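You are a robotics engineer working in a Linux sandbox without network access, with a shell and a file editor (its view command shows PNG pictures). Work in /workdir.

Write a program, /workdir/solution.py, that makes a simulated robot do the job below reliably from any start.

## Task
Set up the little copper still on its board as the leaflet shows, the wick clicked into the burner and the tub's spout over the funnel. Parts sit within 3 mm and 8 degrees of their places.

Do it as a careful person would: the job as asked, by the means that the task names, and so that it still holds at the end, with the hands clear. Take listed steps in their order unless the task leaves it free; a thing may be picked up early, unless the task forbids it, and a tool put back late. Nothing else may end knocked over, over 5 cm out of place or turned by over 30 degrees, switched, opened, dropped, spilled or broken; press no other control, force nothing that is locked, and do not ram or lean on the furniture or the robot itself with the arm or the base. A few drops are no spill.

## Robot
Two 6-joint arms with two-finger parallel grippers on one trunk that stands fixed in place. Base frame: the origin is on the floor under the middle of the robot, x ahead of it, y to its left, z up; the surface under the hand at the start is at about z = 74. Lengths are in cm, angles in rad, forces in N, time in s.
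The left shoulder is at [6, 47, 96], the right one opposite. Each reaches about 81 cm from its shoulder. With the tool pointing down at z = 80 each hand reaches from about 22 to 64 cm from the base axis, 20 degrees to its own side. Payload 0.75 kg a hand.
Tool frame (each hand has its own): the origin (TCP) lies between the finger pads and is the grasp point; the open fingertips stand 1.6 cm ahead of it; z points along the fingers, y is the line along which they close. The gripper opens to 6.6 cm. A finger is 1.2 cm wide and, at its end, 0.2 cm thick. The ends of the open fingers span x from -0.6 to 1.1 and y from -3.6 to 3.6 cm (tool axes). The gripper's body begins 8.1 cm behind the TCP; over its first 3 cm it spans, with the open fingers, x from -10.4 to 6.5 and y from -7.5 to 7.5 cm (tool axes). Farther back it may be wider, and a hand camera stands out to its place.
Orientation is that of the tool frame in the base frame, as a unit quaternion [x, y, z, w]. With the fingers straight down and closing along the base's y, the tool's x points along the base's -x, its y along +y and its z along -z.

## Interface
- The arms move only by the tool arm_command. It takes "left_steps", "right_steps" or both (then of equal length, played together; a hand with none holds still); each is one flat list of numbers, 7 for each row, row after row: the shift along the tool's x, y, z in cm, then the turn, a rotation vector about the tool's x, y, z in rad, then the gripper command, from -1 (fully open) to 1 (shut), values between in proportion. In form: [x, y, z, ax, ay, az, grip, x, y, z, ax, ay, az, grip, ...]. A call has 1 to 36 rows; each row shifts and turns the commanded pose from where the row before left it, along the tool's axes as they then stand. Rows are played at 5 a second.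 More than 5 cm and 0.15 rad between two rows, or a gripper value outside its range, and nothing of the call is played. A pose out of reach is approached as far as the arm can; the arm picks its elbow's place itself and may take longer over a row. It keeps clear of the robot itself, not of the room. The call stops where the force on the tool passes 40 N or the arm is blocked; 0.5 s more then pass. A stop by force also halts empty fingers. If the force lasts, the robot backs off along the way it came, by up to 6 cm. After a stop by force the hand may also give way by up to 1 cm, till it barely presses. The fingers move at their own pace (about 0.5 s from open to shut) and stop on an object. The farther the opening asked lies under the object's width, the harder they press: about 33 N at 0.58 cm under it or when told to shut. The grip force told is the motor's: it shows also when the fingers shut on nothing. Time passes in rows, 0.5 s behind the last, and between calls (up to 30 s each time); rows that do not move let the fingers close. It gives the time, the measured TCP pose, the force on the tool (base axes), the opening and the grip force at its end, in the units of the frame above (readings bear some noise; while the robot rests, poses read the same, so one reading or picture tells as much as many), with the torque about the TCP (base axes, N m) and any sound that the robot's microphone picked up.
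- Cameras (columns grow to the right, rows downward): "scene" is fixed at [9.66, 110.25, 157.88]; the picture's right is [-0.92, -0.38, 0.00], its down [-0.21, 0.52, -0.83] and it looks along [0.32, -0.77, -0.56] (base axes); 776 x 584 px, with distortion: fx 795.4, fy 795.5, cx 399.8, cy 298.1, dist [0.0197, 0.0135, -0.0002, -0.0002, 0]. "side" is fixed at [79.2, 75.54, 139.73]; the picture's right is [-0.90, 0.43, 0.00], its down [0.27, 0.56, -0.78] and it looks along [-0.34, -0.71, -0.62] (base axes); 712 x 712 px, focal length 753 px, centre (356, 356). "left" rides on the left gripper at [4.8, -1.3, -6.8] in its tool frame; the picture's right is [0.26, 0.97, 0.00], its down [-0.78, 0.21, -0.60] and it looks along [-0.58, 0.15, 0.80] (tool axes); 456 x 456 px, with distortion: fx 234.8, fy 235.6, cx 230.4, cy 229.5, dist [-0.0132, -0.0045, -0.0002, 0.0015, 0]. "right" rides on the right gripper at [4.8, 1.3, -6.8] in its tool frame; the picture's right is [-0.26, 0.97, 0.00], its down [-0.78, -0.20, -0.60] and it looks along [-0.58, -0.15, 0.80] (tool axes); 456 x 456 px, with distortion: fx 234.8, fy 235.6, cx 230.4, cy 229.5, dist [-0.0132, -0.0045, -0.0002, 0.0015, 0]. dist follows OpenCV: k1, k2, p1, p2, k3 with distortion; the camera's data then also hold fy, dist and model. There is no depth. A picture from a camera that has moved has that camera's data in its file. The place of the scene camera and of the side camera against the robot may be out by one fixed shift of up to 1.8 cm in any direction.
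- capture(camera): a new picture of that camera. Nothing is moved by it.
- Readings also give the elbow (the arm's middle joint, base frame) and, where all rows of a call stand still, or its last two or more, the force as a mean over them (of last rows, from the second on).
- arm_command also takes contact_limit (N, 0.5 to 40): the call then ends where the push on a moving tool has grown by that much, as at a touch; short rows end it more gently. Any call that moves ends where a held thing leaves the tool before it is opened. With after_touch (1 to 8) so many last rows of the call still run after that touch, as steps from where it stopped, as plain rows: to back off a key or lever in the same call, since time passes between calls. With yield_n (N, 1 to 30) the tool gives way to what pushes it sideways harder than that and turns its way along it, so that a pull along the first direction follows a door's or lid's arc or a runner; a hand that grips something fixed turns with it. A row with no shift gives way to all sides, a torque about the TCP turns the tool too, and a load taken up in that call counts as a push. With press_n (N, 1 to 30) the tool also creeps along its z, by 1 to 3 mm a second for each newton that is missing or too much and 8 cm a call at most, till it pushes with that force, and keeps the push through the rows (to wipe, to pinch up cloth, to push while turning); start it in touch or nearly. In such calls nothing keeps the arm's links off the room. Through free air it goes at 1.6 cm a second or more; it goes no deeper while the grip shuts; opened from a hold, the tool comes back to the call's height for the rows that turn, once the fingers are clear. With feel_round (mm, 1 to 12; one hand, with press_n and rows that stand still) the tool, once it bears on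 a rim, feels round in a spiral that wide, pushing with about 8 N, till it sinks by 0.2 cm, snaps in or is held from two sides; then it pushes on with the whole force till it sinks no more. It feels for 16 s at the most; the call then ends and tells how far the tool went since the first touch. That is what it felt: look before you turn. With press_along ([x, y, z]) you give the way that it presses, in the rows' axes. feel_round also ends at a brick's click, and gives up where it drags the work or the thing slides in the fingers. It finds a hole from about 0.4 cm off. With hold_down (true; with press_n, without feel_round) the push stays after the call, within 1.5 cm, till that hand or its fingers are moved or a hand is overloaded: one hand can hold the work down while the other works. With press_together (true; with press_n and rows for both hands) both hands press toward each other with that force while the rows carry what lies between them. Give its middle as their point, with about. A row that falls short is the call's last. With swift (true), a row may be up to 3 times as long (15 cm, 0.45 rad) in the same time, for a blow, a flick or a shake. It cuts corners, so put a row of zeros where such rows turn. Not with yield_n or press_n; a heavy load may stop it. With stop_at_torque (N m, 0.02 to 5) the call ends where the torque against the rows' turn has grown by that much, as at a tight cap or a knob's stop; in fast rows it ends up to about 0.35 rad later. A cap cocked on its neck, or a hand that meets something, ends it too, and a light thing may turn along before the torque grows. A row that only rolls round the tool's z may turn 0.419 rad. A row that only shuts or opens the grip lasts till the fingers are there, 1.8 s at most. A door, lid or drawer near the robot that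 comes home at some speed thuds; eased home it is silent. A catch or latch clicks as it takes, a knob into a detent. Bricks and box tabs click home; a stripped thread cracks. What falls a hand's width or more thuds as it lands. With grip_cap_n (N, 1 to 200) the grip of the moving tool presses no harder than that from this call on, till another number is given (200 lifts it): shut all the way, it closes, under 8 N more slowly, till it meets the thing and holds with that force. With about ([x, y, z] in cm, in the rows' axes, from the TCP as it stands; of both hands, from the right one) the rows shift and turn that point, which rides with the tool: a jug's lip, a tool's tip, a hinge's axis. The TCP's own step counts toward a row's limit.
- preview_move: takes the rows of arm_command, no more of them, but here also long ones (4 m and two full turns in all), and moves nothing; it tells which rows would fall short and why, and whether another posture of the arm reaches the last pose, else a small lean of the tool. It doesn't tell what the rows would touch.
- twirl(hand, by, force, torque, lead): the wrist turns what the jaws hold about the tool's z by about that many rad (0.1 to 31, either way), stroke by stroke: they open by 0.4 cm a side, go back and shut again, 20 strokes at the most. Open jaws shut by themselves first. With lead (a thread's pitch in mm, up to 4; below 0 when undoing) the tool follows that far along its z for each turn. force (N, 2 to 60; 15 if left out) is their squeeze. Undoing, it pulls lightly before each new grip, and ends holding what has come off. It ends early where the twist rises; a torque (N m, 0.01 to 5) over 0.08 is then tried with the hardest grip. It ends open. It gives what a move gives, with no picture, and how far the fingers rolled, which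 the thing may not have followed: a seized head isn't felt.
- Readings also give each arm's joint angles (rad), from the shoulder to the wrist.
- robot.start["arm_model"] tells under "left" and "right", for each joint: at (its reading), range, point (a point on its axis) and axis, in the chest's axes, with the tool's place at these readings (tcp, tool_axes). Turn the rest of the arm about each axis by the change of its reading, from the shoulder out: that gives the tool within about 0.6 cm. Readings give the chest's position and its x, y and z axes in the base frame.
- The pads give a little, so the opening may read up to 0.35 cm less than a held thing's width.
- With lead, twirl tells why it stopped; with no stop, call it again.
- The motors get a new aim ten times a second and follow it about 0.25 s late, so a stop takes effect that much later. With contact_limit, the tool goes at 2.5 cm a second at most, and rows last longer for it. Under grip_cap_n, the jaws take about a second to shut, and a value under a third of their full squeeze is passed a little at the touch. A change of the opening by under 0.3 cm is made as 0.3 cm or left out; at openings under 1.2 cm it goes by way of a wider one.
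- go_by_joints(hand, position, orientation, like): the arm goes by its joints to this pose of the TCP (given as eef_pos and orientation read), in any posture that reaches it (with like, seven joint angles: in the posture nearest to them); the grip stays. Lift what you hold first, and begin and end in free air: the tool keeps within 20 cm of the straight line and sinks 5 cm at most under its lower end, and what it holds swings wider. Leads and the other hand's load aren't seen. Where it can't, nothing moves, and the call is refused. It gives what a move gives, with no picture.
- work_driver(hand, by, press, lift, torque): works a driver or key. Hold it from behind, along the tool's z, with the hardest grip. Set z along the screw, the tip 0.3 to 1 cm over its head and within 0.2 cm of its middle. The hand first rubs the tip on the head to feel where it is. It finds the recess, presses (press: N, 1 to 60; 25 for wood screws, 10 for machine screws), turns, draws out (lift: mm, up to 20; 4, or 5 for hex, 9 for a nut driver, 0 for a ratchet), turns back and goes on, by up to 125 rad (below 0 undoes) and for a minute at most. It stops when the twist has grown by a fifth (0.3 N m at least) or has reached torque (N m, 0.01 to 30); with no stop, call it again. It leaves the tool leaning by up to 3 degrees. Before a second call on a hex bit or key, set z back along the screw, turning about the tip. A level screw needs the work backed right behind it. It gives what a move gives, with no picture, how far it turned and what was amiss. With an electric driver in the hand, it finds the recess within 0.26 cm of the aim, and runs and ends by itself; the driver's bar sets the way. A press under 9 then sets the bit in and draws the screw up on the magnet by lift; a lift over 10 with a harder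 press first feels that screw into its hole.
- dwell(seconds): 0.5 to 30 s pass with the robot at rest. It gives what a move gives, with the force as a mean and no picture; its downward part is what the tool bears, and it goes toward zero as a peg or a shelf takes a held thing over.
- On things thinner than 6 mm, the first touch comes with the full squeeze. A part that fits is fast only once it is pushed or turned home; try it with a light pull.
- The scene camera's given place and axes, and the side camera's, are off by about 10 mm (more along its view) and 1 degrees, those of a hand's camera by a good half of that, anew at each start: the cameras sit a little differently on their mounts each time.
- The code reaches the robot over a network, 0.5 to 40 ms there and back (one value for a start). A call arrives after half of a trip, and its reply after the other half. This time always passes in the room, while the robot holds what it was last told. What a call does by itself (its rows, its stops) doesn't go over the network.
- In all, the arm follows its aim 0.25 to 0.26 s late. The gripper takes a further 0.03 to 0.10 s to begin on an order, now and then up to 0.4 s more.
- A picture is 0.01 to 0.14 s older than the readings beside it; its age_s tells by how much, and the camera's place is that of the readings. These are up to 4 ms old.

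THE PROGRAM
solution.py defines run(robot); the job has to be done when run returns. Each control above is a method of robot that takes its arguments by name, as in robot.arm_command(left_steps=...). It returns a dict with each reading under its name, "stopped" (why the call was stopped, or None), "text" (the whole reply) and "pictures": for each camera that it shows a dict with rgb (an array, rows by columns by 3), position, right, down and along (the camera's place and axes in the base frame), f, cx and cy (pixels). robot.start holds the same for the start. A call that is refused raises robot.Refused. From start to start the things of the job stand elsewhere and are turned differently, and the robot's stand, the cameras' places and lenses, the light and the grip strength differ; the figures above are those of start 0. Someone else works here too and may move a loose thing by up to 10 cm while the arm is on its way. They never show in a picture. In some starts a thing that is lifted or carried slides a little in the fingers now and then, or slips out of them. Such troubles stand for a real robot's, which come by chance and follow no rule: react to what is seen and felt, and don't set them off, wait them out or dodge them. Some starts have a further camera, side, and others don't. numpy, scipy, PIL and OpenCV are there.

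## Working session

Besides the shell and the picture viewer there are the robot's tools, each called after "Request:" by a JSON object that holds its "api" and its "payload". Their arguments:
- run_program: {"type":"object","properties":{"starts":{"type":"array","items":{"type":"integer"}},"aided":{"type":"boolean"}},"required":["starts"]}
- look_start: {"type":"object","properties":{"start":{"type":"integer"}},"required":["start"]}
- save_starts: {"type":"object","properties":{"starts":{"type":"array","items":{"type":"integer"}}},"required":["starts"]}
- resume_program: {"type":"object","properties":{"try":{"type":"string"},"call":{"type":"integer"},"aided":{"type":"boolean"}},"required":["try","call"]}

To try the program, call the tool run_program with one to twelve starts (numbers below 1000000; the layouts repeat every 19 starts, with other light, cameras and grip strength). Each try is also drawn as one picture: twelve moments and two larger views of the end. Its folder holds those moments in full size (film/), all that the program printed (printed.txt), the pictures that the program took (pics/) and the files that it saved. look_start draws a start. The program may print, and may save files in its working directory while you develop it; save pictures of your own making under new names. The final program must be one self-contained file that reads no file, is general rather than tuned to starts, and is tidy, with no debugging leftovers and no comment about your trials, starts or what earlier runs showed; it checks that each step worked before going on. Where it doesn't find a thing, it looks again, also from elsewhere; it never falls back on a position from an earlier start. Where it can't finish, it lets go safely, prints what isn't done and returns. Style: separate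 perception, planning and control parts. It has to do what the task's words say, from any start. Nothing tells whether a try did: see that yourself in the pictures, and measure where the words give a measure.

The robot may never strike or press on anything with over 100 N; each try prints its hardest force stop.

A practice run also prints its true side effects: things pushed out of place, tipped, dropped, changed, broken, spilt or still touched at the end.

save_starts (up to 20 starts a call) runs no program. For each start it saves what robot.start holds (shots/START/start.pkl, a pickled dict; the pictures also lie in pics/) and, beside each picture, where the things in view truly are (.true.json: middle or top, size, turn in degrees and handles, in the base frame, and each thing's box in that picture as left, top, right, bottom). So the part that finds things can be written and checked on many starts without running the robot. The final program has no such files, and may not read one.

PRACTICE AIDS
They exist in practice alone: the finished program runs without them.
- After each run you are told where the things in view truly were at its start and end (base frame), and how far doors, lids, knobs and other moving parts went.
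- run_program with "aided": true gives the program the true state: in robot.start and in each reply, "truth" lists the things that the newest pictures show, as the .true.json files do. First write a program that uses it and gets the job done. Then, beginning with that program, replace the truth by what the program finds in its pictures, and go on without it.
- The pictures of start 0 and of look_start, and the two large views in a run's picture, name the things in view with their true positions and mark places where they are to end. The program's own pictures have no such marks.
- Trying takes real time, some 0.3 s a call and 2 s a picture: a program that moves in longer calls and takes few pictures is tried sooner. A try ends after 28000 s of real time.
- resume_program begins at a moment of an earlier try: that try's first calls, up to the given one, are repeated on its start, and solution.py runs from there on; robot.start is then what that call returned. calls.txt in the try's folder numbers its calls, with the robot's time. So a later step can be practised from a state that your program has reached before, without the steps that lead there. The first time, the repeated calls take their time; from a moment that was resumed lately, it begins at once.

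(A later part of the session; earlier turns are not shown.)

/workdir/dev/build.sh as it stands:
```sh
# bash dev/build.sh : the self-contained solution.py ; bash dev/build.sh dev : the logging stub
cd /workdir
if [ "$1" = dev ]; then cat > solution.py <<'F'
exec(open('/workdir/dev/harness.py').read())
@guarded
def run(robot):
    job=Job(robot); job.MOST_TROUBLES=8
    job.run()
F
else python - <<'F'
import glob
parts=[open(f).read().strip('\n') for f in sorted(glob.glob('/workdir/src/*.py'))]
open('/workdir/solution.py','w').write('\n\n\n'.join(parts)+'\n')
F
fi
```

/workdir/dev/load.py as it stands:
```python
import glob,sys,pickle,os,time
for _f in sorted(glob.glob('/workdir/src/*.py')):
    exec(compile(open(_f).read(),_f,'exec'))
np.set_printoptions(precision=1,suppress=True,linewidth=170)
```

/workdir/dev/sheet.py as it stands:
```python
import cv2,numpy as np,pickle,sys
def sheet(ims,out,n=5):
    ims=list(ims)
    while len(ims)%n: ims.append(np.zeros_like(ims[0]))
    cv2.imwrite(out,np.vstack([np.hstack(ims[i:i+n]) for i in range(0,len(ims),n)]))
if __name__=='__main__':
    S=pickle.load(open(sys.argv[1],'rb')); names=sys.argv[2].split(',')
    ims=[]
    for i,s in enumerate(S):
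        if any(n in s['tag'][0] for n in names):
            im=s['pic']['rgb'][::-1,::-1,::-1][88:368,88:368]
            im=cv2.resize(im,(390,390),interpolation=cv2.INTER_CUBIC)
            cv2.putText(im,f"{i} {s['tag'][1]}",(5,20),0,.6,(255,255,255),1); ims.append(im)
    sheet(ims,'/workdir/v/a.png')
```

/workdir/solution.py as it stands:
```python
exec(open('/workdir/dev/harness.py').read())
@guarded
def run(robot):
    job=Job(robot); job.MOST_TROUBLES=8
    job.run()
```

```bash
cd /workdir && cat src/e_belief.py src/f_tracker.py src/h_space.py
```

```text
# =====================================================================================
# Perception: one Kalman filter for the arms' true shape, the cameras' mounts and the things' poses
# =====================================================================================


class Belief:
    """A tree of frames: things ride on the table (None), on a hand (its side's name) or on another thing."""

    SHOULDER = (0.6, 0.6, 0.5, 0.006, 0.006, 0.006)
    OFFSETS = (0.008, 0.01, 0.012, 0.03, 0.03, 0.03)
    SLACK = np.array([1.5, 2.5, 2.5, 3.5, 3.5, 3.5]) * 1e-3
    MOUNT = (0.5, 0.5, 0.6, 0.009, 0.009, 0.009)

    def __init__(self):
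        self.value, self.parent, self.block, self.shape = {}, {}, {}, {}
        self.joints, self.failed_grips = {}, {}
        self.cov, self.table_edges = np.zeros((0, 0)), np.zeros((0, 3))

    def branch(self):
        """A copy to try something on."""
        other = copy(self)
        other.__dict__ = {key: item.copy() for key, item in self.__dict__.items()}
        return other

    def adopt(self, other):
        self.__dict__ = other.__dict__

    def put(self, name, value, spread, parent=None):
        """Sets a frame anew; spread is its uncertainty along and about its own axes."""
        if name not in self.block:
            self.block[name] = slice(len(self.cov), len(self.cov) + 6)
            self.cov = np.pad(self.cov, (0, 6))
        self.value[name], self.parent[name] = value, parent
        self.cov[self.block[name]] = self.cov[:, self.block[name]] = 0
        self.loosen(name, spread)

    def loosen(self, name, spread, axes=np.eye(6)):
        self.cov[self.block[name], self.block[name]] += (axes * np.square(spread)) @ axes.T

    def add_arm(self, side, joints, mount):
        self.joints[side] = joints
        self.put((side, "shoulder"), Linkage.nominal(side).base, self.SHOULDER)
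        self.put((side, "offsets"), np.zeros(6), self.OFFSETS)
        self.put((side, "slack"), np.zeros(6), self.SLACK)
        self.put((side, "camera"), mount, self.MOUNT, side)

    def shake(self, name, spread):
        """Adds uncertainty along and about the base's axes."""
        self.loosen(name, spread, np.kron(np.eye(2), self.pose(name)[:3, :3].T))

    def add_thing(self, name, place, spread=np.zeros(6), parent=None):
        self.put(name, inverse(self.pose(parent)) @ place, np.zeros(6), parent)
        self.shape[name] = SHAPES[name]
        self.shake(name, spread)

    def move_arm(self, side, joints, width):
        """The joints' slack changes the more, the farther they turn."""
        kept = np.exp(-np.abs(joints - self.joints[side]) / 0.25)
        block = self.block[side, "slack"]
        self.value[side, "slack"] = self.value[side, "slack"] * kept
        self.cov[block] *= kept[:, None]
        self.cov[:, block] *= kept
        self.loosen((side, "slack"), self.SLACK * np.sqrt(1 - kept ** 2))
        self.joints[side] = joints
        for sign, shape in FINGERS.items():
            self.put((side, sign), pose((0, sign * width / 2, 0)), (0, 0.02, 0, 0, 0, 0), side)
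            self.shape[side, sign] = shape

    def recall(self, picture):
        """Puts the arms as they stood for this picture."""
        for side, (joints, width) in picture.arms.items():
            self.move_arm(side, joints, width)

    def forget(self, name):
        self.shape.pop(name, None)

    def hand_over(self, name, parent):
        """Lets a thing ride on another frame from now on."""
        place, block = self.pose(name), self.block[name]
        change = np.eye(len(self.cov))
        change[block] = inverse(adjoint(place[:3, 3], place[:3, :3])) @ (self.slopes(name) - self.slopes(parent))
        self.cov = change @ self.cov @ change.T
        self.value[name], self.parent[name] = inverse(self.pose(parent)) @ place, parent

    def linkage(self, side):
        return replace(Linkage.nominal(side), base=self.value[side, "shoulder"],
                       offsets=self.value[side, "offsets"] + self.value[side, "slack"])

    def pose(self, name):
        if name in SIDES:
            return self.linkage(name).tool(self.joints[name])
        return pose() if name is None else self.pose(self.parent[name]) @ self.value[name]

    def chain(self, name):
        """A frame, the one that it rides on, and so on."""
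        return [] if name is None else [name] + self.chain(self.parent.get(name))

    def root(self, name):
        """The hand that carries a thing, or else the thing on the table that does."""
        return self.chain(name)[-1]

    def things(self):
        return [name for name in self.shape if name in SHAPES]

    def bodies(self):
        """Everything that can hide something or be in the way, as shapes with poses."""
        bodies = {name: (shape, self.pose(name)) for name, shape in self.shape.items()}
        for side in SIDES:
            frames = self.linkage(side).frames(self.joints[side])
            bodies.update({(side, "upper"): (LIMB, frames[1]), (side, "fore"): (LIMB, frames[2]),
                           (side, "palm"): (PALMS[side], frames[5])})
        return bodies

    def inland(self, points):
        """How far points lie within the table's edges."""
        return -(points[:, :2] @ self.table_edges[:, :2].T + self.table_edges[:, 2]).max(1)

    def solids(self, skip=()):
        return [(solid, place @ solid.place) for name, (shape, place) in self.bodies().items()
                if name not in skip for solid in shape]

    def slopes(self, name):
        """How a frame's twist follows from a change of the filter's state."""
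        if name is None:
            return np.zeros((6, len(self.cov)))
        if name in SIDES:
            result = self.slopes((name, "shoulder"))
            for part in ("offsets", "slack"):
                result[:, self.block[name, part]] = self.linkage(name).twists(self.joints[name])
            return result
        result, place = self.slopes(self.parent[name]), self.pose(name)
        result[:, self.block[name]] = adjoint(place[:3, 3], place[:3, :3])
        return result

    def relative(self, name, other):
        """How a frame's step against another frame follows from a change of the state."""
        return inverse(adjoint(self.pose(name)[:3, 3])) @ (self.slopes(name) - self.slopes(other))

    def doubt(self, name, other):
        """The standard deviation of a frame's origin against another frame, in its worst direction."""
        slopes = self.relative(name, other)[:3]
        return np.sqrt(np.linalg.eigvalsh(slopes @ self.cov @ slopes.T)[-1])

    def learn(self, slopes, noise, weights, pull):
        """Takes in a measurement of slopes @ state + noise, given in information form."""
        reach = self.cov @ slopes.T
        gain = reach @ inverse(np.eye(len(slopes)) + weights @ (slopes @ reach + noise))
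        self.cov = self.cov - gain @ weights @ reach.T
        self.cov = (self.cov + self.cov.T) / 2
        state = gain @ pull
        for name, value in self.value.items():
            step = state[self.block[name]]
            self.value[name] = value + step if value.ndim == 1 else value @ nudged(pose(), step)


class Fit:
    """Lays the edges of some bodies onto a picture's, as far as the belief's doubts allow.

    scores tells how well each body that shows fits, with the tub's spout as an entry of its own,
    and counts tells on how many points that rests.
    """

    NOISE = np.array([0.015, 0.015, 0.015, 0.002, 0.002, 0.002, 0.3])
    FEWEST = 12

    def __init__(self, belief, picture, names):
        self.belief, self.picture = belief, picture
        camera = (picture.side, "camera")
        self.view = belief.pose(camera)
        self.bodies = {name: body for name, body in belief.bodies().items() if name != (picture.side, "palm")}
        self.names, self.scores, self.counts = list(names), {}, {}
        self.outline = self._outline(np.zeros(7 * len(names)))
        if len(self.outline.pixels) < self.FEWEST:
            return
        self.slopes = np.vstack([np.pad(belief.relative(name, camera), ((0, 1), (0, 0))) for name in names])
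        self.noise = np.diag(np.tile(self.NOISE ** 2, len(names)))
        self.spread = self.slopes @ belief.cov @ self.slopes.T + self.noise
        self.steps = self._search()
        for blur in (2.2, 1.4, 0.9):
            self._refine(blur)
        points = {name: (self.outline.body == index) & self.outline.contour for index, name in enumerate(names)}
        if "tub" in points:
            points["spout"] = points["tub"] & (self.outline.solid > 0)
        for name, own in points.items():
            if own.sum() >= (8 if name == "spout" else self.FEWEST):
                self.scores[name], self.counts[name] = self.weight[own].mean() / 0.8, own.sum()
        if "wick" in self.scores:
            # Its steel mirrors the table, which hides some of its contour; so its creases count too.
            creases = (self.outline.body == self.names.index("wick")) & ~self.outline.contour
            self.scores["wick"] += 0.05 + (self.weight[creases] - 0.35).sum() / self.counts["wick"]

    def _outline(self, steps):
        moved = {name: (self.bodies[name][0], nudged(self.bodies[name][1], step[:6]))
                 for name, step in zip(self.names, steps.reshape(-1, 7))}
        return Outline(self.picture, self.view, {**self.bodies, **moved}, self.names)

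    def _search(self):
        """Tries many likely steps, then ever finer changes of the best ones."""
        outline, dice = self.outline, np.random.default_rng(0)
        values, vectors = np.linalg.eigh(self.spread)
        root = vectors * np.sqrt(np.maximum(values, 0))
        _, sizes, axes = np.linalg.svd(outline.rates @ root / np.sqrt(len(outline.rates)), full_matrices=False)
        if sizes[0] < 1.0:
            return np.zeros(len(root))
        root, sizes = root @ axes[sizes > 0.5].T, sizes[sizes > 0.5]
        some = dice.permutation(len(outline.pixels))[:250]
        moves = (outline.moves[some] @ root).reshape(-1, len(sizes)).T
        trials = 1.3 * dice.normal(size=(2000, len(sizes)))
        for radius in np.geomspace(np.clip(sizes[0] / 3, 1.5, 6), 0.8, 7):
            pixels = outline.pixels[some] + (trials @ moves).reshape(len(trials), -1, 2)
            nearness = self.picture.edge_nearness(pixels, outline.normals[some], radius).mean(1)
            best = trials[np.argsort(0.5 * (trials ** 2).sum(1) - 70 * nearness)[:50]]
            trials = np.repeat(best, 12, axis=0)
            trials = np.r_[best, trials + np.minimum(0.7 * radius / sizes, 0.6) * dice.normal(size=trials.shape)]
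        return root @ best[0]

    def _refine(self, blur):
        self.outline = self._outline(self.steps)
        where, worth = self.outline.candidates(round(2.5 * blur + 1))
        drawn = self.outline.rates @ (self.steps * np.tile([1, 1, 1, 1, 1, 1, 0], len(self.names)))
        for _ in range(4):
            target, self.weight = soft_match(where, worth, self.outline.rates @ self.steps - drawn, blur)
            self.target = target + drawn
            weights, pull = self._information(self.weight / blur ** 2)
            self.steps = self.spread @ np.linalg.solve(np.eye(len(pull)) + weights @ self.spread, pull)

    def _information(self, weight):
        weighted = self.outline.rates.T * weight
        return weighted @ self.outline.rates, weighted @ self.target

    def commit(self, least=0.6):
        """Teaches the belief what the bodies show that fit well enough."""
        good = [index for index, name in enumerate(self.names) if self.scores.get(name, 0) >= least]
        if good:
            self.belief.learn(self.slopes, self.noise, *self._information(self.weight * np.isin(self.outline.body, good)))


SURE = 0.7
JOLT = np.array([1, 1, 1, 0.25, 0.25, 0.25])


def jolt(belief, name, size):
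    """Allows for a thing having moved by about size; what it rests on keeps it from sinking."""
    slant, freedom = abs(belief.pose(name)[2, 2]), np.ones(6)
    if belief.parent[name] in SHAPES:
        freedom = (1, 1, 0.15, 0.5, 0.5, 1)
    elif belief.parent[name] is None and not 0.04 < slant < 0.998:
        freedom = (1, 1, 0, 0, 0, 0.4 if slant > 0.5 else 2)
    belief.shake(name, size * JOLT * freedom)


def fit_in_turn(belief, pictures, names):
    """Teaches the belief what each of the pictures shows of a group of things."""
    fits = []
    for picture in pictures:
        fits.append(Fit(belief, picture, names))
        fits[-1].commit(SURE)
    return fits


def agreement(fits, name):
    """A thing's mean score over the pictures that show it, the tub's with its spout's; 1 if none does."""
    shown = [(fit.scores[key], min(fit.counts[key], 80)) for fit in fits
             for key in [name] + ["spout"] * (name == "tub") if key in fit.scores]
    return np.average(np.array(shown)[:, 0], weights=np.array(shown)[:, 1]) if shown else 1.0


def track(belief, pictures, watched):
    """Follows the things near the cameras, group by group; returns the best score of each that shows.

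    The watched things come last, and are also sought farther from where they are believed to be.
    """
    groups, scores = {}, {}
    for name in belief.things():
        if name != "leaflet" and any(np.linalg.norm(belief.pose(name)[:3, 3] - picture.told[:3, 3]) < 42 for picture in pictures):
            groups.setdefault(belief.root(name), []).append(name)
    for names in sorted(groups.values(), key=lambda names: (any(name in watched for name in names), -len(names))):
        best = fit_in_turn(belief.branch(), pictures, names)
        for name, size in product([name for name in names if name in watched], (0.25, 0.9)):
            to_beat = max(agreement(best, name) + 0.07 + 0.05 * size, SURE)
            if to_beat < 0.96:
                trial = belief.branch()
                jolt(trial, name, size)
                fits = fit_in_turn(trial, [fit.picture for fit in sorted(best, key=lambda fit: -fit.counts.get(name, 0))], names)
                if agreement(fits, name) > to_beat and any(name in fit.scores for fit in fits):
                    best = fits
        belief.adopt(best[0].belief)
        for fit in best:
            scores.update({name: max(score, scores.get(name, 0)) for name, score in fit.scores.items()})
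    return scores


def calibrate(belief, pictures):
    """Learns from the fingers in a hand's pictures how its camera sits; returns how well they fit in the end."""
    camera, fingers = (pictures[0].side, "camera"), [(pictures[0].side, sign) for sign in FINGERS]

    def attempt(shift):
        trial, marks = belief.branch(), []
        trial.value[camera] = shifted(belief.value[camera], shift)
        for picture in pictures:
            trial.recall(picture)
            fit = Fit(trial, picture, fingers)
            marks.append(min(fit.scores.get(finger, 0) for finger in fingers))
            if marks[-1] > SURE:
                fit.commit()
        return np.mean(marks), trial

    best = (0.0, belief)
    for shift in sorted(grid(*[np.linspace(-1.5, 1.5, 5)] * 3), key=np.linalg.norm)[:117]:
        best = max(best, attempt(shift), key=lambda pair: pair[0])
        if best[0] > 0.9:
            break
    again = attempt(best[1].value[camera][:3, 3] - belief.value[camera][:3, 3])
    mark, trial = again if again[0] > best[0] - 0.02 else best
    belief.adopt(trial)
    return mark

# =====================================================================================
# Planning: free space and routes through it
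# =====================================================================================

CRUISE = TABLE + 10.5


def other_side(side):
    return SIDES[side == "left"]


@cache
def hand_points(side):
    """Points on a shut hand, which finger each moves with, and the room it needs: more, the farther from the tips."""
    found = []
    for sign, shape in [(0, PALMS[side]), *FINGERS.items()]:
        points = skin_of(shape, 0.3)
        points = points[np.argsort(-points[:, 2], kind="stable")]
        points = thinned(points, np.clip(0.3 + 0.17 * (1.6 - points[:, 2]), 0.3, 1.9))
        found.append(np.c_[points, np.full(len(points), sign), np.clip(0.11 * (1.6 - points[:, 2]), 0.1, 1.4)])
    table = np.vstack(found)
    return table[:, :3], table[:, 3], table[:, 4]


@cache
def part_points(name):
    return skin_of(SHAPES[name], 0.9)


def spare_room(points, pads, obstacles):
    """For each set of points: how much farther they are from the obstacles than need be, up to 2 cm."""
    flat, pads = points.reshape(-1, 3), np.tile(pads, len(points))
    spare = np.full(len(flat), 2.0)
    squares = (flat ** 2).sum(1)
    for shape, place, margin in obstacles:
        middles = np.array([apply(place @ solid.place, solid.middle) for solid in shape])
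        centre = middles[0]
        reach = (np.linalg.norm(middles - centre, axis=1) + [solid.reach for solid in shape]).max()
        close = np.flatnonzero(squares - 2 * flat @ centre + centre @ centre < (reach + margin + pads + 2) ** 2)
        for solid, middle in zip(shape, middles):
            near = close[np.linalg.norm(flat[close] - middle, axis=1) < solid.reach + margin + pads[close] + spare[close]]
            if len(near):
                distance = solid.distance(apply(inverse(place @ solid.place), flat[near]))
                spare[near] = np.minimum(spare[near], distance - pads[near] - margin)
    return spare.reshape(len(points), -1).min(1)


class Space:
    """The room around one arm. The other arm is left out, unless its joints are listed in others."""

    ARM_MARGIN = 2.5

    def __init__(self, belief, side, others=(), skip=()):
        self.belief, self.side, self.linkage = belief, side, belief.linkage(side)
        self.load = [apply(belief.value[name], part_points(name)) for name in belief.things() if belief.parent[name] == side]
        self.obstacles = [(PLATFORM, pose(), 1.0)]
        self.obstacles += [(SHAPES[name], belief.pose(name), 1.5 * (name == "leaflet")) for name in belief.things()
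                           if belief.root(name) not in SIDES and name not in skip]
        self.obstacles += [body for joints in others for body in self._other_arm(joints)]

    def _other_arm(self, joints):
        other, moved = other_side(self.side), self.belief.branch()
        moved.joints[other] = joints
        return [(*body, self.ARM_MARGIN) for name, body in moved.bodies().items()
                if name[0] == other or moved.root(name) == other]

    def crowded(self, postures, other_joints):
        """Whether the other arm is in the way of any of these postures."""
        points, pads = self.points(postures, OPEN, True)
        return spare_room(points, pads, self._other_arm(other_joints)).min() < 0

    def points(self, joints, opening, loaded):
        """For each row of joints: points on the arm, and the room that each needs."""
        hand, signs, pads = hand_points(self.side)
        hand = np.vstack([hand + np.outer(signs, (0, opening / 2, 0))] + (self.load if loaded else []))
        frames = self.linkage.frames(joints)
        limb = np.outer(np.arange(0, 31, 3.0), UP)
        points = np.concatenate([apply(frames[5], hand), apply(frames[2], limb)], axis=1)
        return points, np.r_[pads, np.full(len(hand) - len(pads), 0.3), np.full(len(limb), 5.0)]

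    def lowest(self, joints, opening, loaded=True):
        return self.points(joints, opening, loaded)[0][..., 2].min(1)

    def clearance(self, joints, opening, loaded=True, floor=TABLE):
        """For each row of joints: the room to spare, up to 2 cm."""
        points, pads = self.points(joints, opening, loaded)
        over_table = (points[..., 2] - np.maximum(TABLE + pads, floor)).min(1)
        return np.minimum(spare_room(points, pads, self.obstacles), over_table)

    def route(self, start, goal, opening):
        """Waypoints from start to goal that keep above the loose things, and wide of the rest."""
        ends = np.array([start, goal])
        end_points = self.linkage.tool(ends)[:, :3, 3]
        end_spare = np.minimum(self.clearance(ends, opening, floor=CRUISE - 2), 1.5) - 0.2

        def spare(joints):
            away = np.linalg.norm(self.linkage.tool(joints)[:, None, :3, 3] - end_points, axis=-1)
            wanted = np.minimum((end_spare + 0.2 * away).min(1), 1.5)
            return self.clearance(joints, opening, floor=CRUISE - 2) - wanted

        @cache
        def passable(a, b):
            return spare(np.linspace(nodes[a], nodes[b], int(effort(nodes[a], nodes[b]) / 0.035) + 3)).min() > 0

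        nodes = ends
        if passable(0, 1):
            return [goal]
        nodes = np.r_[ends, self._stations(start, goal, spare)]
        lengths = effort(nodes[:, None], nodes) + 0.25
        for _ in range(250):
            before = dijkstra(lengths, indices=0, return_predecessors=True)[1]
            if before[1] < 0:
                break
            chain = [1]
            while chain[0]:
                chain.insert(0, before[chain[0]])
            blocked = next((pair for pair in zip(chain, chain[1:]) if not passable(*pair)), None)
            if blocked is None:
                return list(nodes[chain[1:]])
            lengths[blocked] = np.inf
        raise NoWay(f"no free way for the {self.side} arm")

    def _stations(self, start, goal, spare):
        """Free postures beside the straight way, mostly above it and nearer to the shoulder."""
        dice = np.random.default_rng(0)
        shares = np.clip(dice.uniform(-0.3, 1.3, (400, 1)), 0, 1)
        tools = self.linkage.tool(start + shares * (goal - start))
        inward = unit((self.linkage.base[:3, 3] - tools[:, :3, 3]) * (1, 1, 0))
        shifts = dice.uniform(0, 1, (400, 1)) * inward + np.outer(dice.uniform(-0.1, 1.2, 400), UP)
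        joints = self.linkage.solve(shifted(tools, (shifts + 0.3 * dice.normal(size=(400, 3))) * dice.uniform(3, 22, (400, 1))))
        joints = joints[self.linkage.room(joints) > 0.02][:150]
        return joints[spare(joints) > 0][:36] if len(joints) else joints


def effort(a, b):
    """A distance between postures."""
    return np.linalg.norm((a - b) * (1, 1, 0.8, 0.35, 0.4, 0.25), axis=-1)
```

```bash
cd /workdir && cat src/g_finder.py
```

```text
# =====================================================================================
# Perception: finding a thing whose pose is unknown, first by its colours, then by its edges
# =====================================================================================


class Sought:
    """A thing with whatever rides on it, and about a hundred spots on it with their paints."""

    def __init__(self, belief, name):
        self.names = [name] + [other for other in belief.things() if other != name and belief.root(other) == name]
        self.shape = list(SHAPES[name])
        for rider in self.names[1:]:
            self.shape += placed(SHAPES[rider], inverse(belief.pose(name)) @ belief.pose(rider))
        spacings = np.array([0.3 + solid.reach / 20 for solid in self.shape])
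        skins = [skin_of([solid], spacing) for solid, spacing in zip(self.shape, spacings)]
        areas = [len(skin) for skin in skins] * spacings ** 2
        dice = np.random.default_rng(0)
        spots = [(point, solid.paint) for solid, skin, share in zip(self.shape, skins, areas / areas.sum())
                 for point in dice.permutation(skin)[:int(min(7, 50 / len(skins)) + 80 * share)]]
        self.spots, self.paints = (np.array(column) for column in zip(*spots))
        self.middle = self.spots.mean(0)
        self.extent = np.linalg.norm(self.spots - self.middle, axis=1).mean()


@cache
def resting_poses(name):
    """The ways in which a part may stand or lie on the table: one for each side of its profile's hull."""
    hull = ConvexHull(skin_of(SHAPES[name], 0.2)[:, 1:].round(1))
    long = np.linalg.norm(np.diff(hull.points[hull.simplices], axis=1), axis=-1)[:, 0] > 0.7
    tilts = wrap(-np.pi / 2 - heading(hull.equations[long]))
    return on_table(name, rot_about(0, thinned((tilts if name in KEYED else np.abs(tilts))[:, None], 0.2)[:, 0]))


def on_table(name, turns):
    return pose(np.outer(TABLE - (skin_of(SHAPES[name], 0.3) @ turns[:, 2].T).min(0), UP), turns)


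class Clues:
    """What a picture's colours show that the known things do not explain."""

    def __init__(self, belief, picture, sought):
        belief.recall(picture)
        self.picture, self.sought, self.view = picture, sought, belief.pose((picture.side, "camera"))
        solids = belief.solids(skip=[(picture.side, "palm")])
        eye, (columns, rows) = self.view[:3, 3], picture.size // 4
        rays = picture.rays(self.view, grid(np.arange(rows), np.arange(columns))[:, ::-1] * 4 + 1.5)
        depth, which = cast(solids, eye, rays)
        ground = (eye + rays * (eye[2] - TABLE) / np.maximum(-rays[:, 2:], 1e-3))[:, :2]
        outside = ((ground < TABLE_SPAN[0]) | (ground > TABLE_SPAN[1])).any(1)
        depth[outside & ~picture.table_top[::2, ::2].ravel()] = 0

        def widened(values):
            wide = cv2.dilate(values.reshape(rows, columns).astype(np.float32), np.ones((3, 3)))
            return cv2.resize(wide, picture.tints.shape[1::-1], interpolation=cv2.INTER_NEAREST)

        self.depth = -widened(-np.minimum(depth, 1e3))
        shown = np.array([solid.paint for solid, _ in solids] + ["table"])[which]
        explained = np.maximum(picture.paints["table"], np.max(list(picture.paints.values()), axis=0) - 4)
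        for paint in set(shown):
            explained = np.maximum(explained, np.where(widened(shown == paint), picture.paints[paint], -9))
        kinds, self.kind = np.unique(sought.paints, return_inverse=True)
        gains = [cv2.GaussianBlur(np.clip((picture.paints[paint] - explained) / 3, -1, 1), (0, 0), 0.6) for paint in kinds]
        self.main = gains[self.kind[0]]
        gains = [gain if paint == "table" else np.maximum(gain, np.minimum(self.main, 0.4))
                 for gain, paint in zip(gains, kinds)]
        window = (int(2.2 * sought.extent * picture.focal[0] / (eye[2] - TABLE)) | 1,) * 2
        self.gains = np.array([gain - gain.clip(0) * cv2.blur(gain.clip(0), window) for gain in gains])

    def guesses(self, rests, count, dice):
        """Poses that put some spot of the thing onto a pixel of its main paint."""
        pixels = np.argwhere((self.gains[self.kind[0]] > 0.3) & (self.depth > 8))[:, ::-1] * 2 + 0.5
        if not len(pixels):
            return np.zeros((0, 4, 4))
        rays = self.picture.rays(self.view, dice.choice(pixels, count))
        poses = pose(rotation=rot_z(dice.uniform(0, 2 * np.pi, count))) @ dice.choice(rests, count)
        spots = apply(poses, dice.choice(self.sought.spots, (count, 1)))[:, 0]
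        return shifted(poses, self.view[:3, 3] + rays * (spots[:, 2:] - self.view[2, 3]) / rays[:, 2:] - spots)

    def _pixels(self, points):
        """Where points lie in the picture at half size, and whether they are in plain view."""
        pixels = self.picture.project(self.view, points)
        x, y = np.moveaxis(np.clip(pixels, 0, self.picture.size - 1).astype(int) // 2, -1, 0)
        in_front = np.linalg.norm(points - self.view[:3, 3], axis=-1) < self.depth[y, x] + 1
        return x, y, self.picture.holds(pixels) & in_front

    def weigh(self, poses):
        """For each pose: the mean gain of the thing's spots, and the share of them in plain view."""
        x, y, plain = self._pixels(apply(poses, self.sought.spots))
        return np.array([(self.gains[self.kind, y, x] * plain).mean(-1), plain.mean(-1)])

    def wrong_face(self, place):
        """How clearly the top's middle speaks against the thing: the dial is white, the funnel's hollow is dull."""
        sign = {"thermometer": 1, "funnel": -1}.get(self.sought.names[0], 0)
        points = apply(place, grid((-0.7, 0, 0.7), (-0.7, 0, 0.7), [3.2]))
        x, y, plain = self._pixels(points)
        if place[2, 2] < 0.9 or not plain.all() or unit(self.view[:3, 3] - points[4])[2] < 0.4:
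            return 0.0
        return np.clip(sign * (0.55 - np.median(self.picture.tints[y, x, 2])) / 0.15, 0, 1)

    def spill(self, place):
        """The share of the thing's outline beyond which its paint goes on."""
        outline = Outline(self.picture, self.view, {None: (self.sought.shape, place)}, [None])
        pixels = outline.pixels + 2.9 * outline.normals
        if not len(pixels):
            return 0.0
        solids = [(solid, place @ solid.place) for solid in self.sought.shape]
        x, y = pixels.T.astype(int) // 2
        counted = (cast(solids, self.view[:3, 3], self.picture.rays(self.view, pixels))[1] < 0) & (self.depth[y, x] > 8)
        return (self.main[y, x] > 0.3)[counted].sum() / (counted.sum() + 3)


@dataclass
class Find:
    """A pose that was checked against the pictures, and the belief that follows if it is taken."""
    mark: float
    place: np.ndarray
    spread: tuple
    belief: Belief
    spout_seen: bool


class Finder:
    """Looks for one thing in some pictures; with nearby, only around the place where it was last seen."""

    STANDING = (0.8, 0.8, 0.01, 0.002, 0.002, 0.1)
    LYING = (0.5, 0.5, 0.03, 0.015, 0.015, 0.3)
    LOOSE = (0.5, 0.5, 0.5, 0.3, 0.3, 0.3)
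    HINTED = (0.3, 0.3, 0.1, 0.03, 0.03, 0.05)

    def __init__(self, belief, pictures, name, nearby=False):
        self.name, self.pictures, self.sought, self.nearby = name, pictures, Sought(belief, name), nearby
        self.belief, self.dice = belief, np.random.default_rng(0)
        self.clues = self._clues(belief, [])

    def _clues(self, belief, known):
        belief = belief.branch()
        belief.shape.update({name: [] for name in self.sought.names} | {self.name: known})
        if self.name not in belief.value:
            belief.forget(self.name)
        return [Clues(belief, picture, self.sought) for picture in self.pictures]

    def _fill(self, poses):
        gain, plain = sum(clues.weigh(poses) for clues in self.clues)
        return gain / (plain + 0.5)

    def _distinct(self, poses, spacing, count):
        """The best of the poses that lie at least spacing apart."""
        fills = self._fill(poses)
        poses = poses[np.argsort(-fills)[:(fills > -0.1).sum()]]
        centres = apply(poses, self.sought.middle[None])[:, 0]
        return poses[np.isin(centres[:, 0], thinned(centres, spacing)[:count, 0])][:count]

    def _in_leaflet(self, poses, half_width):
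        """Whether the thing would lie in or behind the leaflet, whose print and corners look like many things."""
        if self.name == "leaflet" or "leaflet" not in self.belief.shape:
            return np.zeros(len(poses), bool)
        across, behind, _ = apply(inverse(self.belief.pose("leaflet")) @ poses, self.sought.middle[None])[:, 0].T
        return (behind > -1.3) & (np.abs(across) < half_width)

    def finds(self, rests, spread, count=5):
        """The few poses that suit the colours best, each checked."""
        poses = np.vstack([clues.guesses(rests, 2400 // len(self.clues), self.dice) for clues in self.clues])
        possible = ((poses[:, :2, 3] > (23, -64)) & (poses[:, :2, 3] < (76, 74))).all(1) & ~self._in_leaflet(poses, 26)
        if self.nearby:
            possible &= np.linalg.norm(poses[:, :2, 3] - self.belief.pose(self.name)[:2, 3], axis=1) < 14
        best = self._distinct(poses[possible], 1.5, 2 * count)
        if not len(best):
            return []
        free, size, middle = spread == self.LOOSE, self.sought.extent, self.sought.middle
        for scale in np.geomspace(0.3 * size, 0.15, 6):
            steps = self.dice.normal(size=(len(best), 40, 6)) * scale * [1, 1, free, free / size, free / size, 1 / size]
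            steps[:, :8] = np.outer(np.arange(8) * np.pi / 4, np.eye(6)[5])
            trials = nudged((best @ pose(middle)).repeat(40, 0), steps.reshape(-1, 6)) @ pose(-middle)
            best = trials.reshape(-1, 40, 4, 4)[np.arange(len(best)), self._fill(trials).reshape(-1, 40).argmax(1)]
        return [self.check(place, spread) for place in self._distinct(best, 1.0, count)]

    def check(self, place, spread):
        """Fits a pose to the edges in the clearest pictures."""
        belief = self.belief.branch()
        belief.add_thing(self.name, place, spread)
        plain = np.array([clues.weigh(place[None])[1, 0] for clues in self.clues])
        marks, weights, spout_seen = [0.0], [4], False
        for index in np.argsort(-plain)[:min(4, (plain > 0.2).sum())]:
            clues = self.clues[index]
            belief.recall(clues.picture)
            fit = Fit(belief, clues.picture, self.sought.names)
            fit.commit()
            spout_seen |= fit.scores.get("spout", 0) > 0.8
            seen = clues.view @ inverse(belief.pose((clues.picture.side, "camera"))) @ belief.pose(self.name)
            gain, share = clues.weigh(seen[None])[:, 0]
            if fit.scores:
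                marks.append(np.mean(list(fit.scores.values())) + 0.3 * gain / (share + 0.01)
                             - 0.5 * clues.spill(seen) - 0.3 * clues.wrong_face(seen))
                weights.append(share * min(fit.outline.contour.sum(), 50))
        mark = np.average(marks, weights=weights) - 0.05 * (spread == self.LOOSE) - self._oddness(belief)
        return Find(mark, belief.pose(self.name), spread, belief, spout_seen)

    def _oddness(self, belief):
        """What speaks against a part's pose: it has tipped, is in the leaflet, the board or the holder, or floats."""
        if self.name not in SEATS:
            return 0.0
        place = belief.pose(self.name)
        points = apply(place, self.sought.spots)
        height = points[:, 2].min() - TABLE
        gaps = {name: distance_to(SHAPES[name], apply(inverse(belief.pose(name)), points)).min() for name in belief.things()
                if name in ("board", "holder") or (height > 0.4 and name not in (*self.sought.names, "leaflet"))}
        sunk = -min(gaps.get("board", 0), gaps.get("holder", 0))
        tipped = 0.08 * (abs(place[2, 2]) > 0.2) if self.name == "wick" else 0.06 * (not upright(place))
        return (tipped + 0.3 * self._in_leaflet(place[None], 22.5)[0]
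                + np.clip(0.5 * sunk - 0.06, 0, 0.13) + np.clip(0.3 * min([height, *gaps.values()]) - 0.12, 0, 0.2))

    def attitudes(self, middle):
        """Checks every way of lying with the thing's middle at a point, on the table or on something low."""
        rests = resting_poses(self.name)
        poses = [pose(rotation=rot_z(turn)) @ rest for rest in rests
                 for turn in np.arange(0, 6.2, 0.63 if abs(rest[2, 2]) < 0.98 else 7)]
        shifts = middle - apply(np.array(poses), self.sought.middle[None])[:, 0]
        finds = [self.check(shifted(place, shift * (1, 1, 0)), self.LYING) for place, shift in zip(poses, shifts)]
        finds += [self.check(shifted(place, shift), self.LOOSE) for place, shift in zip(poses, shifts) if shift[2] > 0.4]
        best = max(finds, key=lambda other: other.mark)
        return [best, self.check(best.place, self.LOOSE)]

    def all_finds(self, hints, tipped):
        """Standing anywhere, at the hinted poses and, if it may have tipped, lying anywhere."""
        finds = self.finds(pose(TABLE * UP)[None], self.STANDING) + [self.check(place, self.HINTED) for place in hints]
        if self.name == "wick" or (tipped and self.name in SEATS):
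            anyhow = on_table(self.name, Rotation.random(200, random_state=0).as_matrix())
            finds += self.finds(resting_poses(self.name), self.LYING, 3)
            finds += self.finds(shifted(anyhow, np.outer(np.linspace(0, 1.5, 200), UP)), self.LOOSE, 3)
            finds.sort(key=lambda find: -find.mark)
            middles = apply(np.array([find.place for find in finds]).reshape(-1, 4, 4), self.sought.middle[None])[:, 0]
            for middle in thinned(middles, 2 + self.sought.extent)[:2] if finds else ():
                finds += self.attitudes(middle)
        return finds

    def best_turn(self, find):
        """With the thing's main solid taken as known, its other solids tell how it is turned."""
        middle = pose(apply(find.place, self.sought.shape[0].middle))
        poses = middle @ pose(rotation=rot_z(np.arange(0, 360, 3) * DEG)) @ inverse(middle) @ find.place
        gain, plain = sum(clues.weigh(poses) for clues in self._clues(find.belief, self.sought.shape[:1]))
        fills = gain / (plain.max() + 0.5)
        peaks = fills - np.median([np.roll(fills, shift) for shift in range(-7, 8)], axis=0)
        finds = {index: self.check(poses[index], find.spread) for index in {0, 60, fills.argmax(), peaks.argmax()}}
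        return finds[max(finds, key=lambda index: finds[index].mark + fills[index] + 0.3 * finds[index].spout_seen)]


def find_things(belief, pictures, hints, tipped=False, nearby=False):
    """Finds things that look alike, each in a place of its own, and tells the belief; returns their marks.

    hints lists the things, each with the poses at which it is likely to be. The tub counts only with its spout.
    """
    names = list(hints)
    finders = [Finder(belief, pictures, name, nearby) for name in names]
    choices = [finder.all_finds(hints[finder.name], tipped) for finder in finders]
    spots = [[pose((*find.place[:2, 3], TABLE)) for find in finds if find.mark > 0.85] for finds in choices]
    for index, (finder, finds) in enumerate(zip(finders, choices)):
        finds += [finder.check(spot, Finder.STANDING) for spot in sum(spots[:index] + spots[index + 1:], [])]
        choices[index] = sorted([find for find in finds if find.mark > 0.4], key=lambda find: -find.mark)[:12] + [None]

    def worth(choice):
        finds = [find for find in choice if find]
        return sum(find.mark for find in finds) - sum(np.linalg.norm(a.place[:3, 3] - b.place[:3, 3]) < 3
                                                      for a, b in combinations(finds, 2))

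    marks = {}
    for name, find in zip(names, max(product(*choices), key=worth)):
        find = find and Finder(belief, pictures, name).best_turn(find)
        if find and find.mark > 0.7:
            belief.adopt(find.belief)
            if name != "tub" or find.spout_seen:
                marks[name] = find.mark
    return marks


def find_table(belief, pictures):
    """The table's edges, as lines round the places that most pictures with a free view of them show as bare table."""
    xs, ys, belief = np.arange(18.0, 76), np.arange(-56.0, 68), belief.branch()
    spots = grid(xs, ys, [TABLE])
    votes = np.zeros(len(spots))
    for picture in pictures:
        belief.recall(picture)
        view = belief.pose((picture.side, "camera"))
        pixels, rays = picture.project(view, spots), spots - view[:3, 3]
        plain = picture.holds(pixels) & (unit(rays)[:, 2] < -0.5)
        plain[plain] = np.isinf(cast(belief.solids(skip=[(picture.side, "palm")]), view[:3, 3], unit(rays[plain]))[0])
        x, y = pixels[plain].T.astype(int) // 2
        votes[plain] += np.where(picture.paints["table"][y, x] > 0, 1, -1.5)
    bare = cv2.morphologyEx((votes > 0).astype(np.uint8).reshape(len(xs), -1), cv2.MORPH_OPEN, np.ones((5, 5)))
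    if bare.sum() < 1000:
        raise Trouble("the table's top was not seen well")
    return ConvexHull(spots[bare.ravel() > 0, :2]).equations
```

```bash
cd /workdir && bash dev/build.sh && python - <<'F'
import ast,collections,re
src=open('solution.py').read(); t=ast.parse(src)
defs=collections.Counter(); uses=collections.Counter()
for n in ast.walk(t):
    if isinstance(n,(ast.FunctionDef,ast.ClassDef)): defs[n.name]+=1
    elif isinstance(n,ast.Name): (defs if isinstance(n.ctx,ast.Store) else uses)[n.id]+=1
    elif isinstance(n,ast.Attribute): (defs if isinstance(n.ctx,ast.Store) else uses)[n.attr]+=1
    elif isinstance(n,ast.alias): defs[n.asname or n.name]+=1
print('unused',[k for k in defs if not uses[k]])
for f in ast.walk(t):
    if isinstance(f,ast.FunctionDef):
        u={n.id for n in ast.walk(f) if isinstance(n,ast.Name) and isinstance(n.ctx,ast.Load)}
        s={n.id for n in ast.walk(f) if isinstance(n,ast.Name) and isinstance(n.ctx,ast.Store)}|{a.arg for a in f.args.args}
        x=s-u-{'_','self'}
        if x: print(f.name,x)
L=src.split('\n'); print(len(L),collections.Counter(len(l)//5*5 for l in L if len(l)>=115))
print([ (i,l) for i,l in enumerate(L) if l.strip().startswith('#') and '====' not in l])
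print([f.name for f in ast.walk(t) if isinstance(f,(ast.FunctionDef,ast.ClassDef)) and not ast.get_docstring(f) and f.end_lineno-f.lineno>9])
F
python -m pyflakes solution.py 2>&1 | head -3; python -m black --version 2>&1 | head -1
```

```text
unused ['angle_between', '__init__', 'doubt', '_']
2669 Counter({115: 38, 120: 32, 125: 7, 130: 1})
[(23, '# Geometry (cm, rad; a pose is a 4 x 4 matrix, a twist is [shift, turn] about the origin)'), (147, '# Solids: each lists its edges as seen from a point, is hit by rays and tells distances'), (325, '# The kit: shapes (origin under the middle, z up), how each part is held, and where it goes'), (331, '# Clusters of redness, blueness and brightness against the table: three means, then three spreads.'), (456, '# Holds for small parts that lie where the proper one cannot be had.'), (462, "# In the leaflet's order."), (479, '# Parts whose turn about their upright axis matters, parts that settle on their foot when they are let go aslant,'), (480, '# and parts that may wait in the holder.'), (486, "# The pipe can also wait askew, its short leg in the holder's tall post and its long leg on the table."), (491, "# The robot: its hands' shapes and its arms' linkage"), (588, "# Perception: pictures, and where a model's edges lie in them"), (756, "# Perception: one Kalman filter for the arms' true shape, the cameras' mounts and the things' poses"), (942, '            # Its steel mirrors the table, which hides some of its contour; so its creases count too.'), (1074, '# Perception: finding a thing whose pose is unknown, first by its colours, then by its edges'), (1367, '# Planning: free space and routes through it'), (1506, '# Planning: how to hold a part, where to set it down on the way, and from where to look'), (1988, '# Control: driving the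 soft joints'), (2125, '# Control: both arms with their cameras, moving about and looking'), (2305, '# Control: taking a part, setting it down and pressing the wick home'), (2313, "    # The soft arms drift a little toward the robot's middle as they go down."), (2315, "    # Offsets to try after a miss: along the hand camera's sight, which it judges worst, and across it."), (2539, '# The job')]
['Picture', 'Rig', 'Handler', 'Job', '__init__', '__init__', '__init__', '__init__', '__init__', '__init__', 'send', 'pick', 'place', 'release', 'run']
python3.13: No module named pyflakes
python3.13: No module named black
```

```bash
cd /workdir && cat dev/util.py | head -30; awk 'length>120{print FILENAME":"FNR": "$0}' src/*.py; cat dev/ed.py
```

```text
exec(open('/workdir/dev/load.py').read())
sys.path.insert(0,'/workdir/dev')
np.set_printoptions(precision=2,suppress=True,linewidth=200)
from sheet import sheet
SHORT={'plug':'wick'}
def truth_poses(T):
    out={}
    for t in T:
        n=t['name'].split()[-1]; n=SHORT.get(n,n)
        if n not in SHAPES: continue
        c=np.array(t['centre']); R=rot_z(t['yaw']*DEG); p=np.r_[c[:2],t['foot_top_z'][0]]
        if n=='tub': p=p-2.1*R[:,0]
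        if n=='sieve': p=p+[0,0,.13]
        if n=='leaflet': p=p-9.65*R[:,1]; p[2]=74
        if n=='wick' and t['tilt']: R=R@rot_y(-t['tilt']*DEG); p=c-1.3*R[:,2]
        out[n]=pose(p,R)
    return out
def draw(pic,o,centre=None,half=228,zoom=1.4,gain=1.,r=12):
    im=cv2.convertScaleAbs(pic.rgb[...,::-1].copy(),alpha=gain)
    if centre is None: centre=pic.size/2
    M=np.array([[-zoom,0,zoom*(half+centre[0])],[0,-zoom,zoom*(half+centre[1])]],float)
    im=cv2.warpAffine(im,M,(int(2*half*zoom),)*2,flags=cv2.INTER_CUBIC)
    if o is not None:
      for p,c in zip(o.pixels,o.contour):
        q=M[:,:2]@p+M[:,2]
        if (q>-5).all() and (q<2*half*zoom+5).all(): cv2.circle(im,tuple((q*16).astype(int).tolist()),r,(255,255,0) if c else (255,0,255),-1,cv2.LINE_AA,4)
    return im
def overlay(B,pic,names=None,**k):
    bodies={n:b for n,b in B.bodies().items() if n!=(pic.side,'palm')}
    return draw(pic,Outline(pic,B.pose((pic.side,'camera')),bodies,names or list(B.shape)),**k)
src/a_geometry.py:92:     return np.asarray(points, float) @ np.swapaxes(a[..., :3, :3], -1, -2) + (a[:3, 3] if a.ndim == 2 else a[..., None, :3, 3])
src/c_parts.py:36:     "burner": [Lathe([(0, 0), (2.32, 0), (2.32, 2.16), (1.92, 2.57), (0.75, 2.57), (0.68, 2.46), (0.68, 1.47), (0, 1.47)],
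src/c_parts.py:48:     "helmet": [Lathe([(0, 0), (2.12, 0), (2.12, 0.87), (2.71, 0.87), (2.92, 2.89), (2.05, 4.45), (0.95, 5.32), (0, 5.32)],
src/c_parts.py:57:     "tub": [Lathe([(0, 0), (3.57, 0), (3.57, 6.54), (3.64, 6.54), (3.64, 6.79), (3.57, 6.79), (3.57, 7.83), (3.35, 7.83),
src/c_parts.py:69:     "thermometer": [Lathe([(0, 0), (0.15, 0), (0.3, 0.2), (0.3, 1.68), (0.68, 1.68), (0.68, 2.36), (1.86, 2.36), (1.86, 3.16),
src/c_parts.py:243:         axes = frames[np.arange(6), :3, [2, 1, 1, 2, 1, 2]] * np.array([self.sign, 1, 1] + [self.sign, 1, self.sign])[:, None]
src/d_picture.py:114:                 for points, tangents, outward, contour in solid.edges(apply(inverse(place), eye), step * distance / focal):
src/f_tracker.py:82:             self.belief.learn(self.slopes, self.noise, *self._information(self.weight * np.isin(self.outline.body, good)))
src/f_tracker.py:122:         if name != "leaflet" and any(np.linalg.norm(belief.pose(name)[:3, 3] - picture.told[:3, 3]) < 42 for picture in pictures):
src/f_tracker.py:131:                 fits = fit_in_turn(trial, [fit.picture for fit in sorted(best, key=lambda fit: -fit.counts.get(name, 0))], names)
src/g_finder.py:63:         gains = [cv2.GaussianBlur(np.clip((picture.paints[paint] - explained) / 3, -1, 1), (0, 0), 0.6) for paint in kinds]
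src/g_finder.py:206:         gaps = {name: distance_to(SHAPES[name], apply(inverse(belief.pose(name)), points)).min() for name in belief.things()
src/g_finder.py:220:         finds += [self.check(shifted(place, shift), self.LOOSE) for place, shift in zip(poses, shifts) if shift[2] > 0.4]
src/h_space.py:42:             near = close[np.linalg.norm(flat[close] - middle, axis=1) < solid.reach + margin + pads[close] + spare[close]]
src/h_space.py:56:         self.load = [apply(belief.value[name], part_points(name)) for name in belief.things() if belief.parent[name] == side]
src/h_space.py:131:         joints = self.linkage.solve(shifted(tools, (shifts + 0.3 * dice.normal(size=(400, 3))) * dice.uniform(3, 22, (400, 1))))
src/i_plans.py:75:         self.rise = max(CRUISE - apply(place, part_points(name))[:, 2].min(), depth + HOVER + 1) + HOVER * (1 - self.way[2])
src/i_plans.py:86:         fair = ((space.linkage.room(np.array(levels), eased).min(0) > 0.03) & (np.abs(levels[0] - levels[2]).max(1) < 1.3)
src/i_plans.py:91:             checks += [(Space(self.belief, side), space.linkage.solve(self.before(tools, gap))) for gap in (1.2, 2.5, 4.5)]
src/i_plans.py:228:             view = plan_view(belief, other_side(column.side), **watch_wishes(belief, column, seat))[0] if seat.base else 0
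src/i_plans.py:263:     return with_room(beliefs, name, [Seat(None, pose((*spot, 0), rot_z(turn)) @ rest) for spot in spots for turn in turns])
src/i_plans.py:283:     for seat in ([] if blind else standing_seats(*where) + lying_seats(*where)) + table_seats(*where, belief.pose(name)):
src/i_plans.py:358:     handier = takewhile(lambda seat: np.linalg.norm((seat.place - start.place)[:2, 3]) > 4, table_seats(*where, start.place))
src/i_plans.py:367:     for other in sorted(others, key=lambda other: np.linalg.norm(belief.pose(other) - belief.pose(name), axis=0)[3])[:3]:
src/k_rig.py:15:             self.mounts[side] = inverse(arm.linkage.tool(arm.joints)) @ Picture(side, robot.start["pictures"][side]).told
src/l_skills.py:199:                 if -self.lacking(name, seat, 0)[2] < max(height, 0) + (0.8 if end < height < seat.depth - 1 else self.HIGH):
src/l_skills.py:233:         belief.add_thing(name, nudged(belief.pose(name), error), self.SETTLED if seat.base else self.ON_TABLE, seat.base)
src/m_job.py:6: SEARCH_ORDER = [(name,) for name in ("board", "holder", "leaflet", "boiler", "tub", "trivet", "pillar", "coil", "helmet",
def sub(p,*pairs):
    p='/workdir/'+p; s=open(p).read()
    for a,b in zip(pairs[::2],pairs[1::2]):
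        assert a in s,(p,a)
        s=s.replace(a,b)
    open(p,'w').write(s)
def between(p,a,b,new):
    p='/workdir/'+p; s=open(p).read(); i=s.index(a); j=s.index(b,i) if b else len(s)
    open(p,'w').write(s[:i]+new+s[j:])
```

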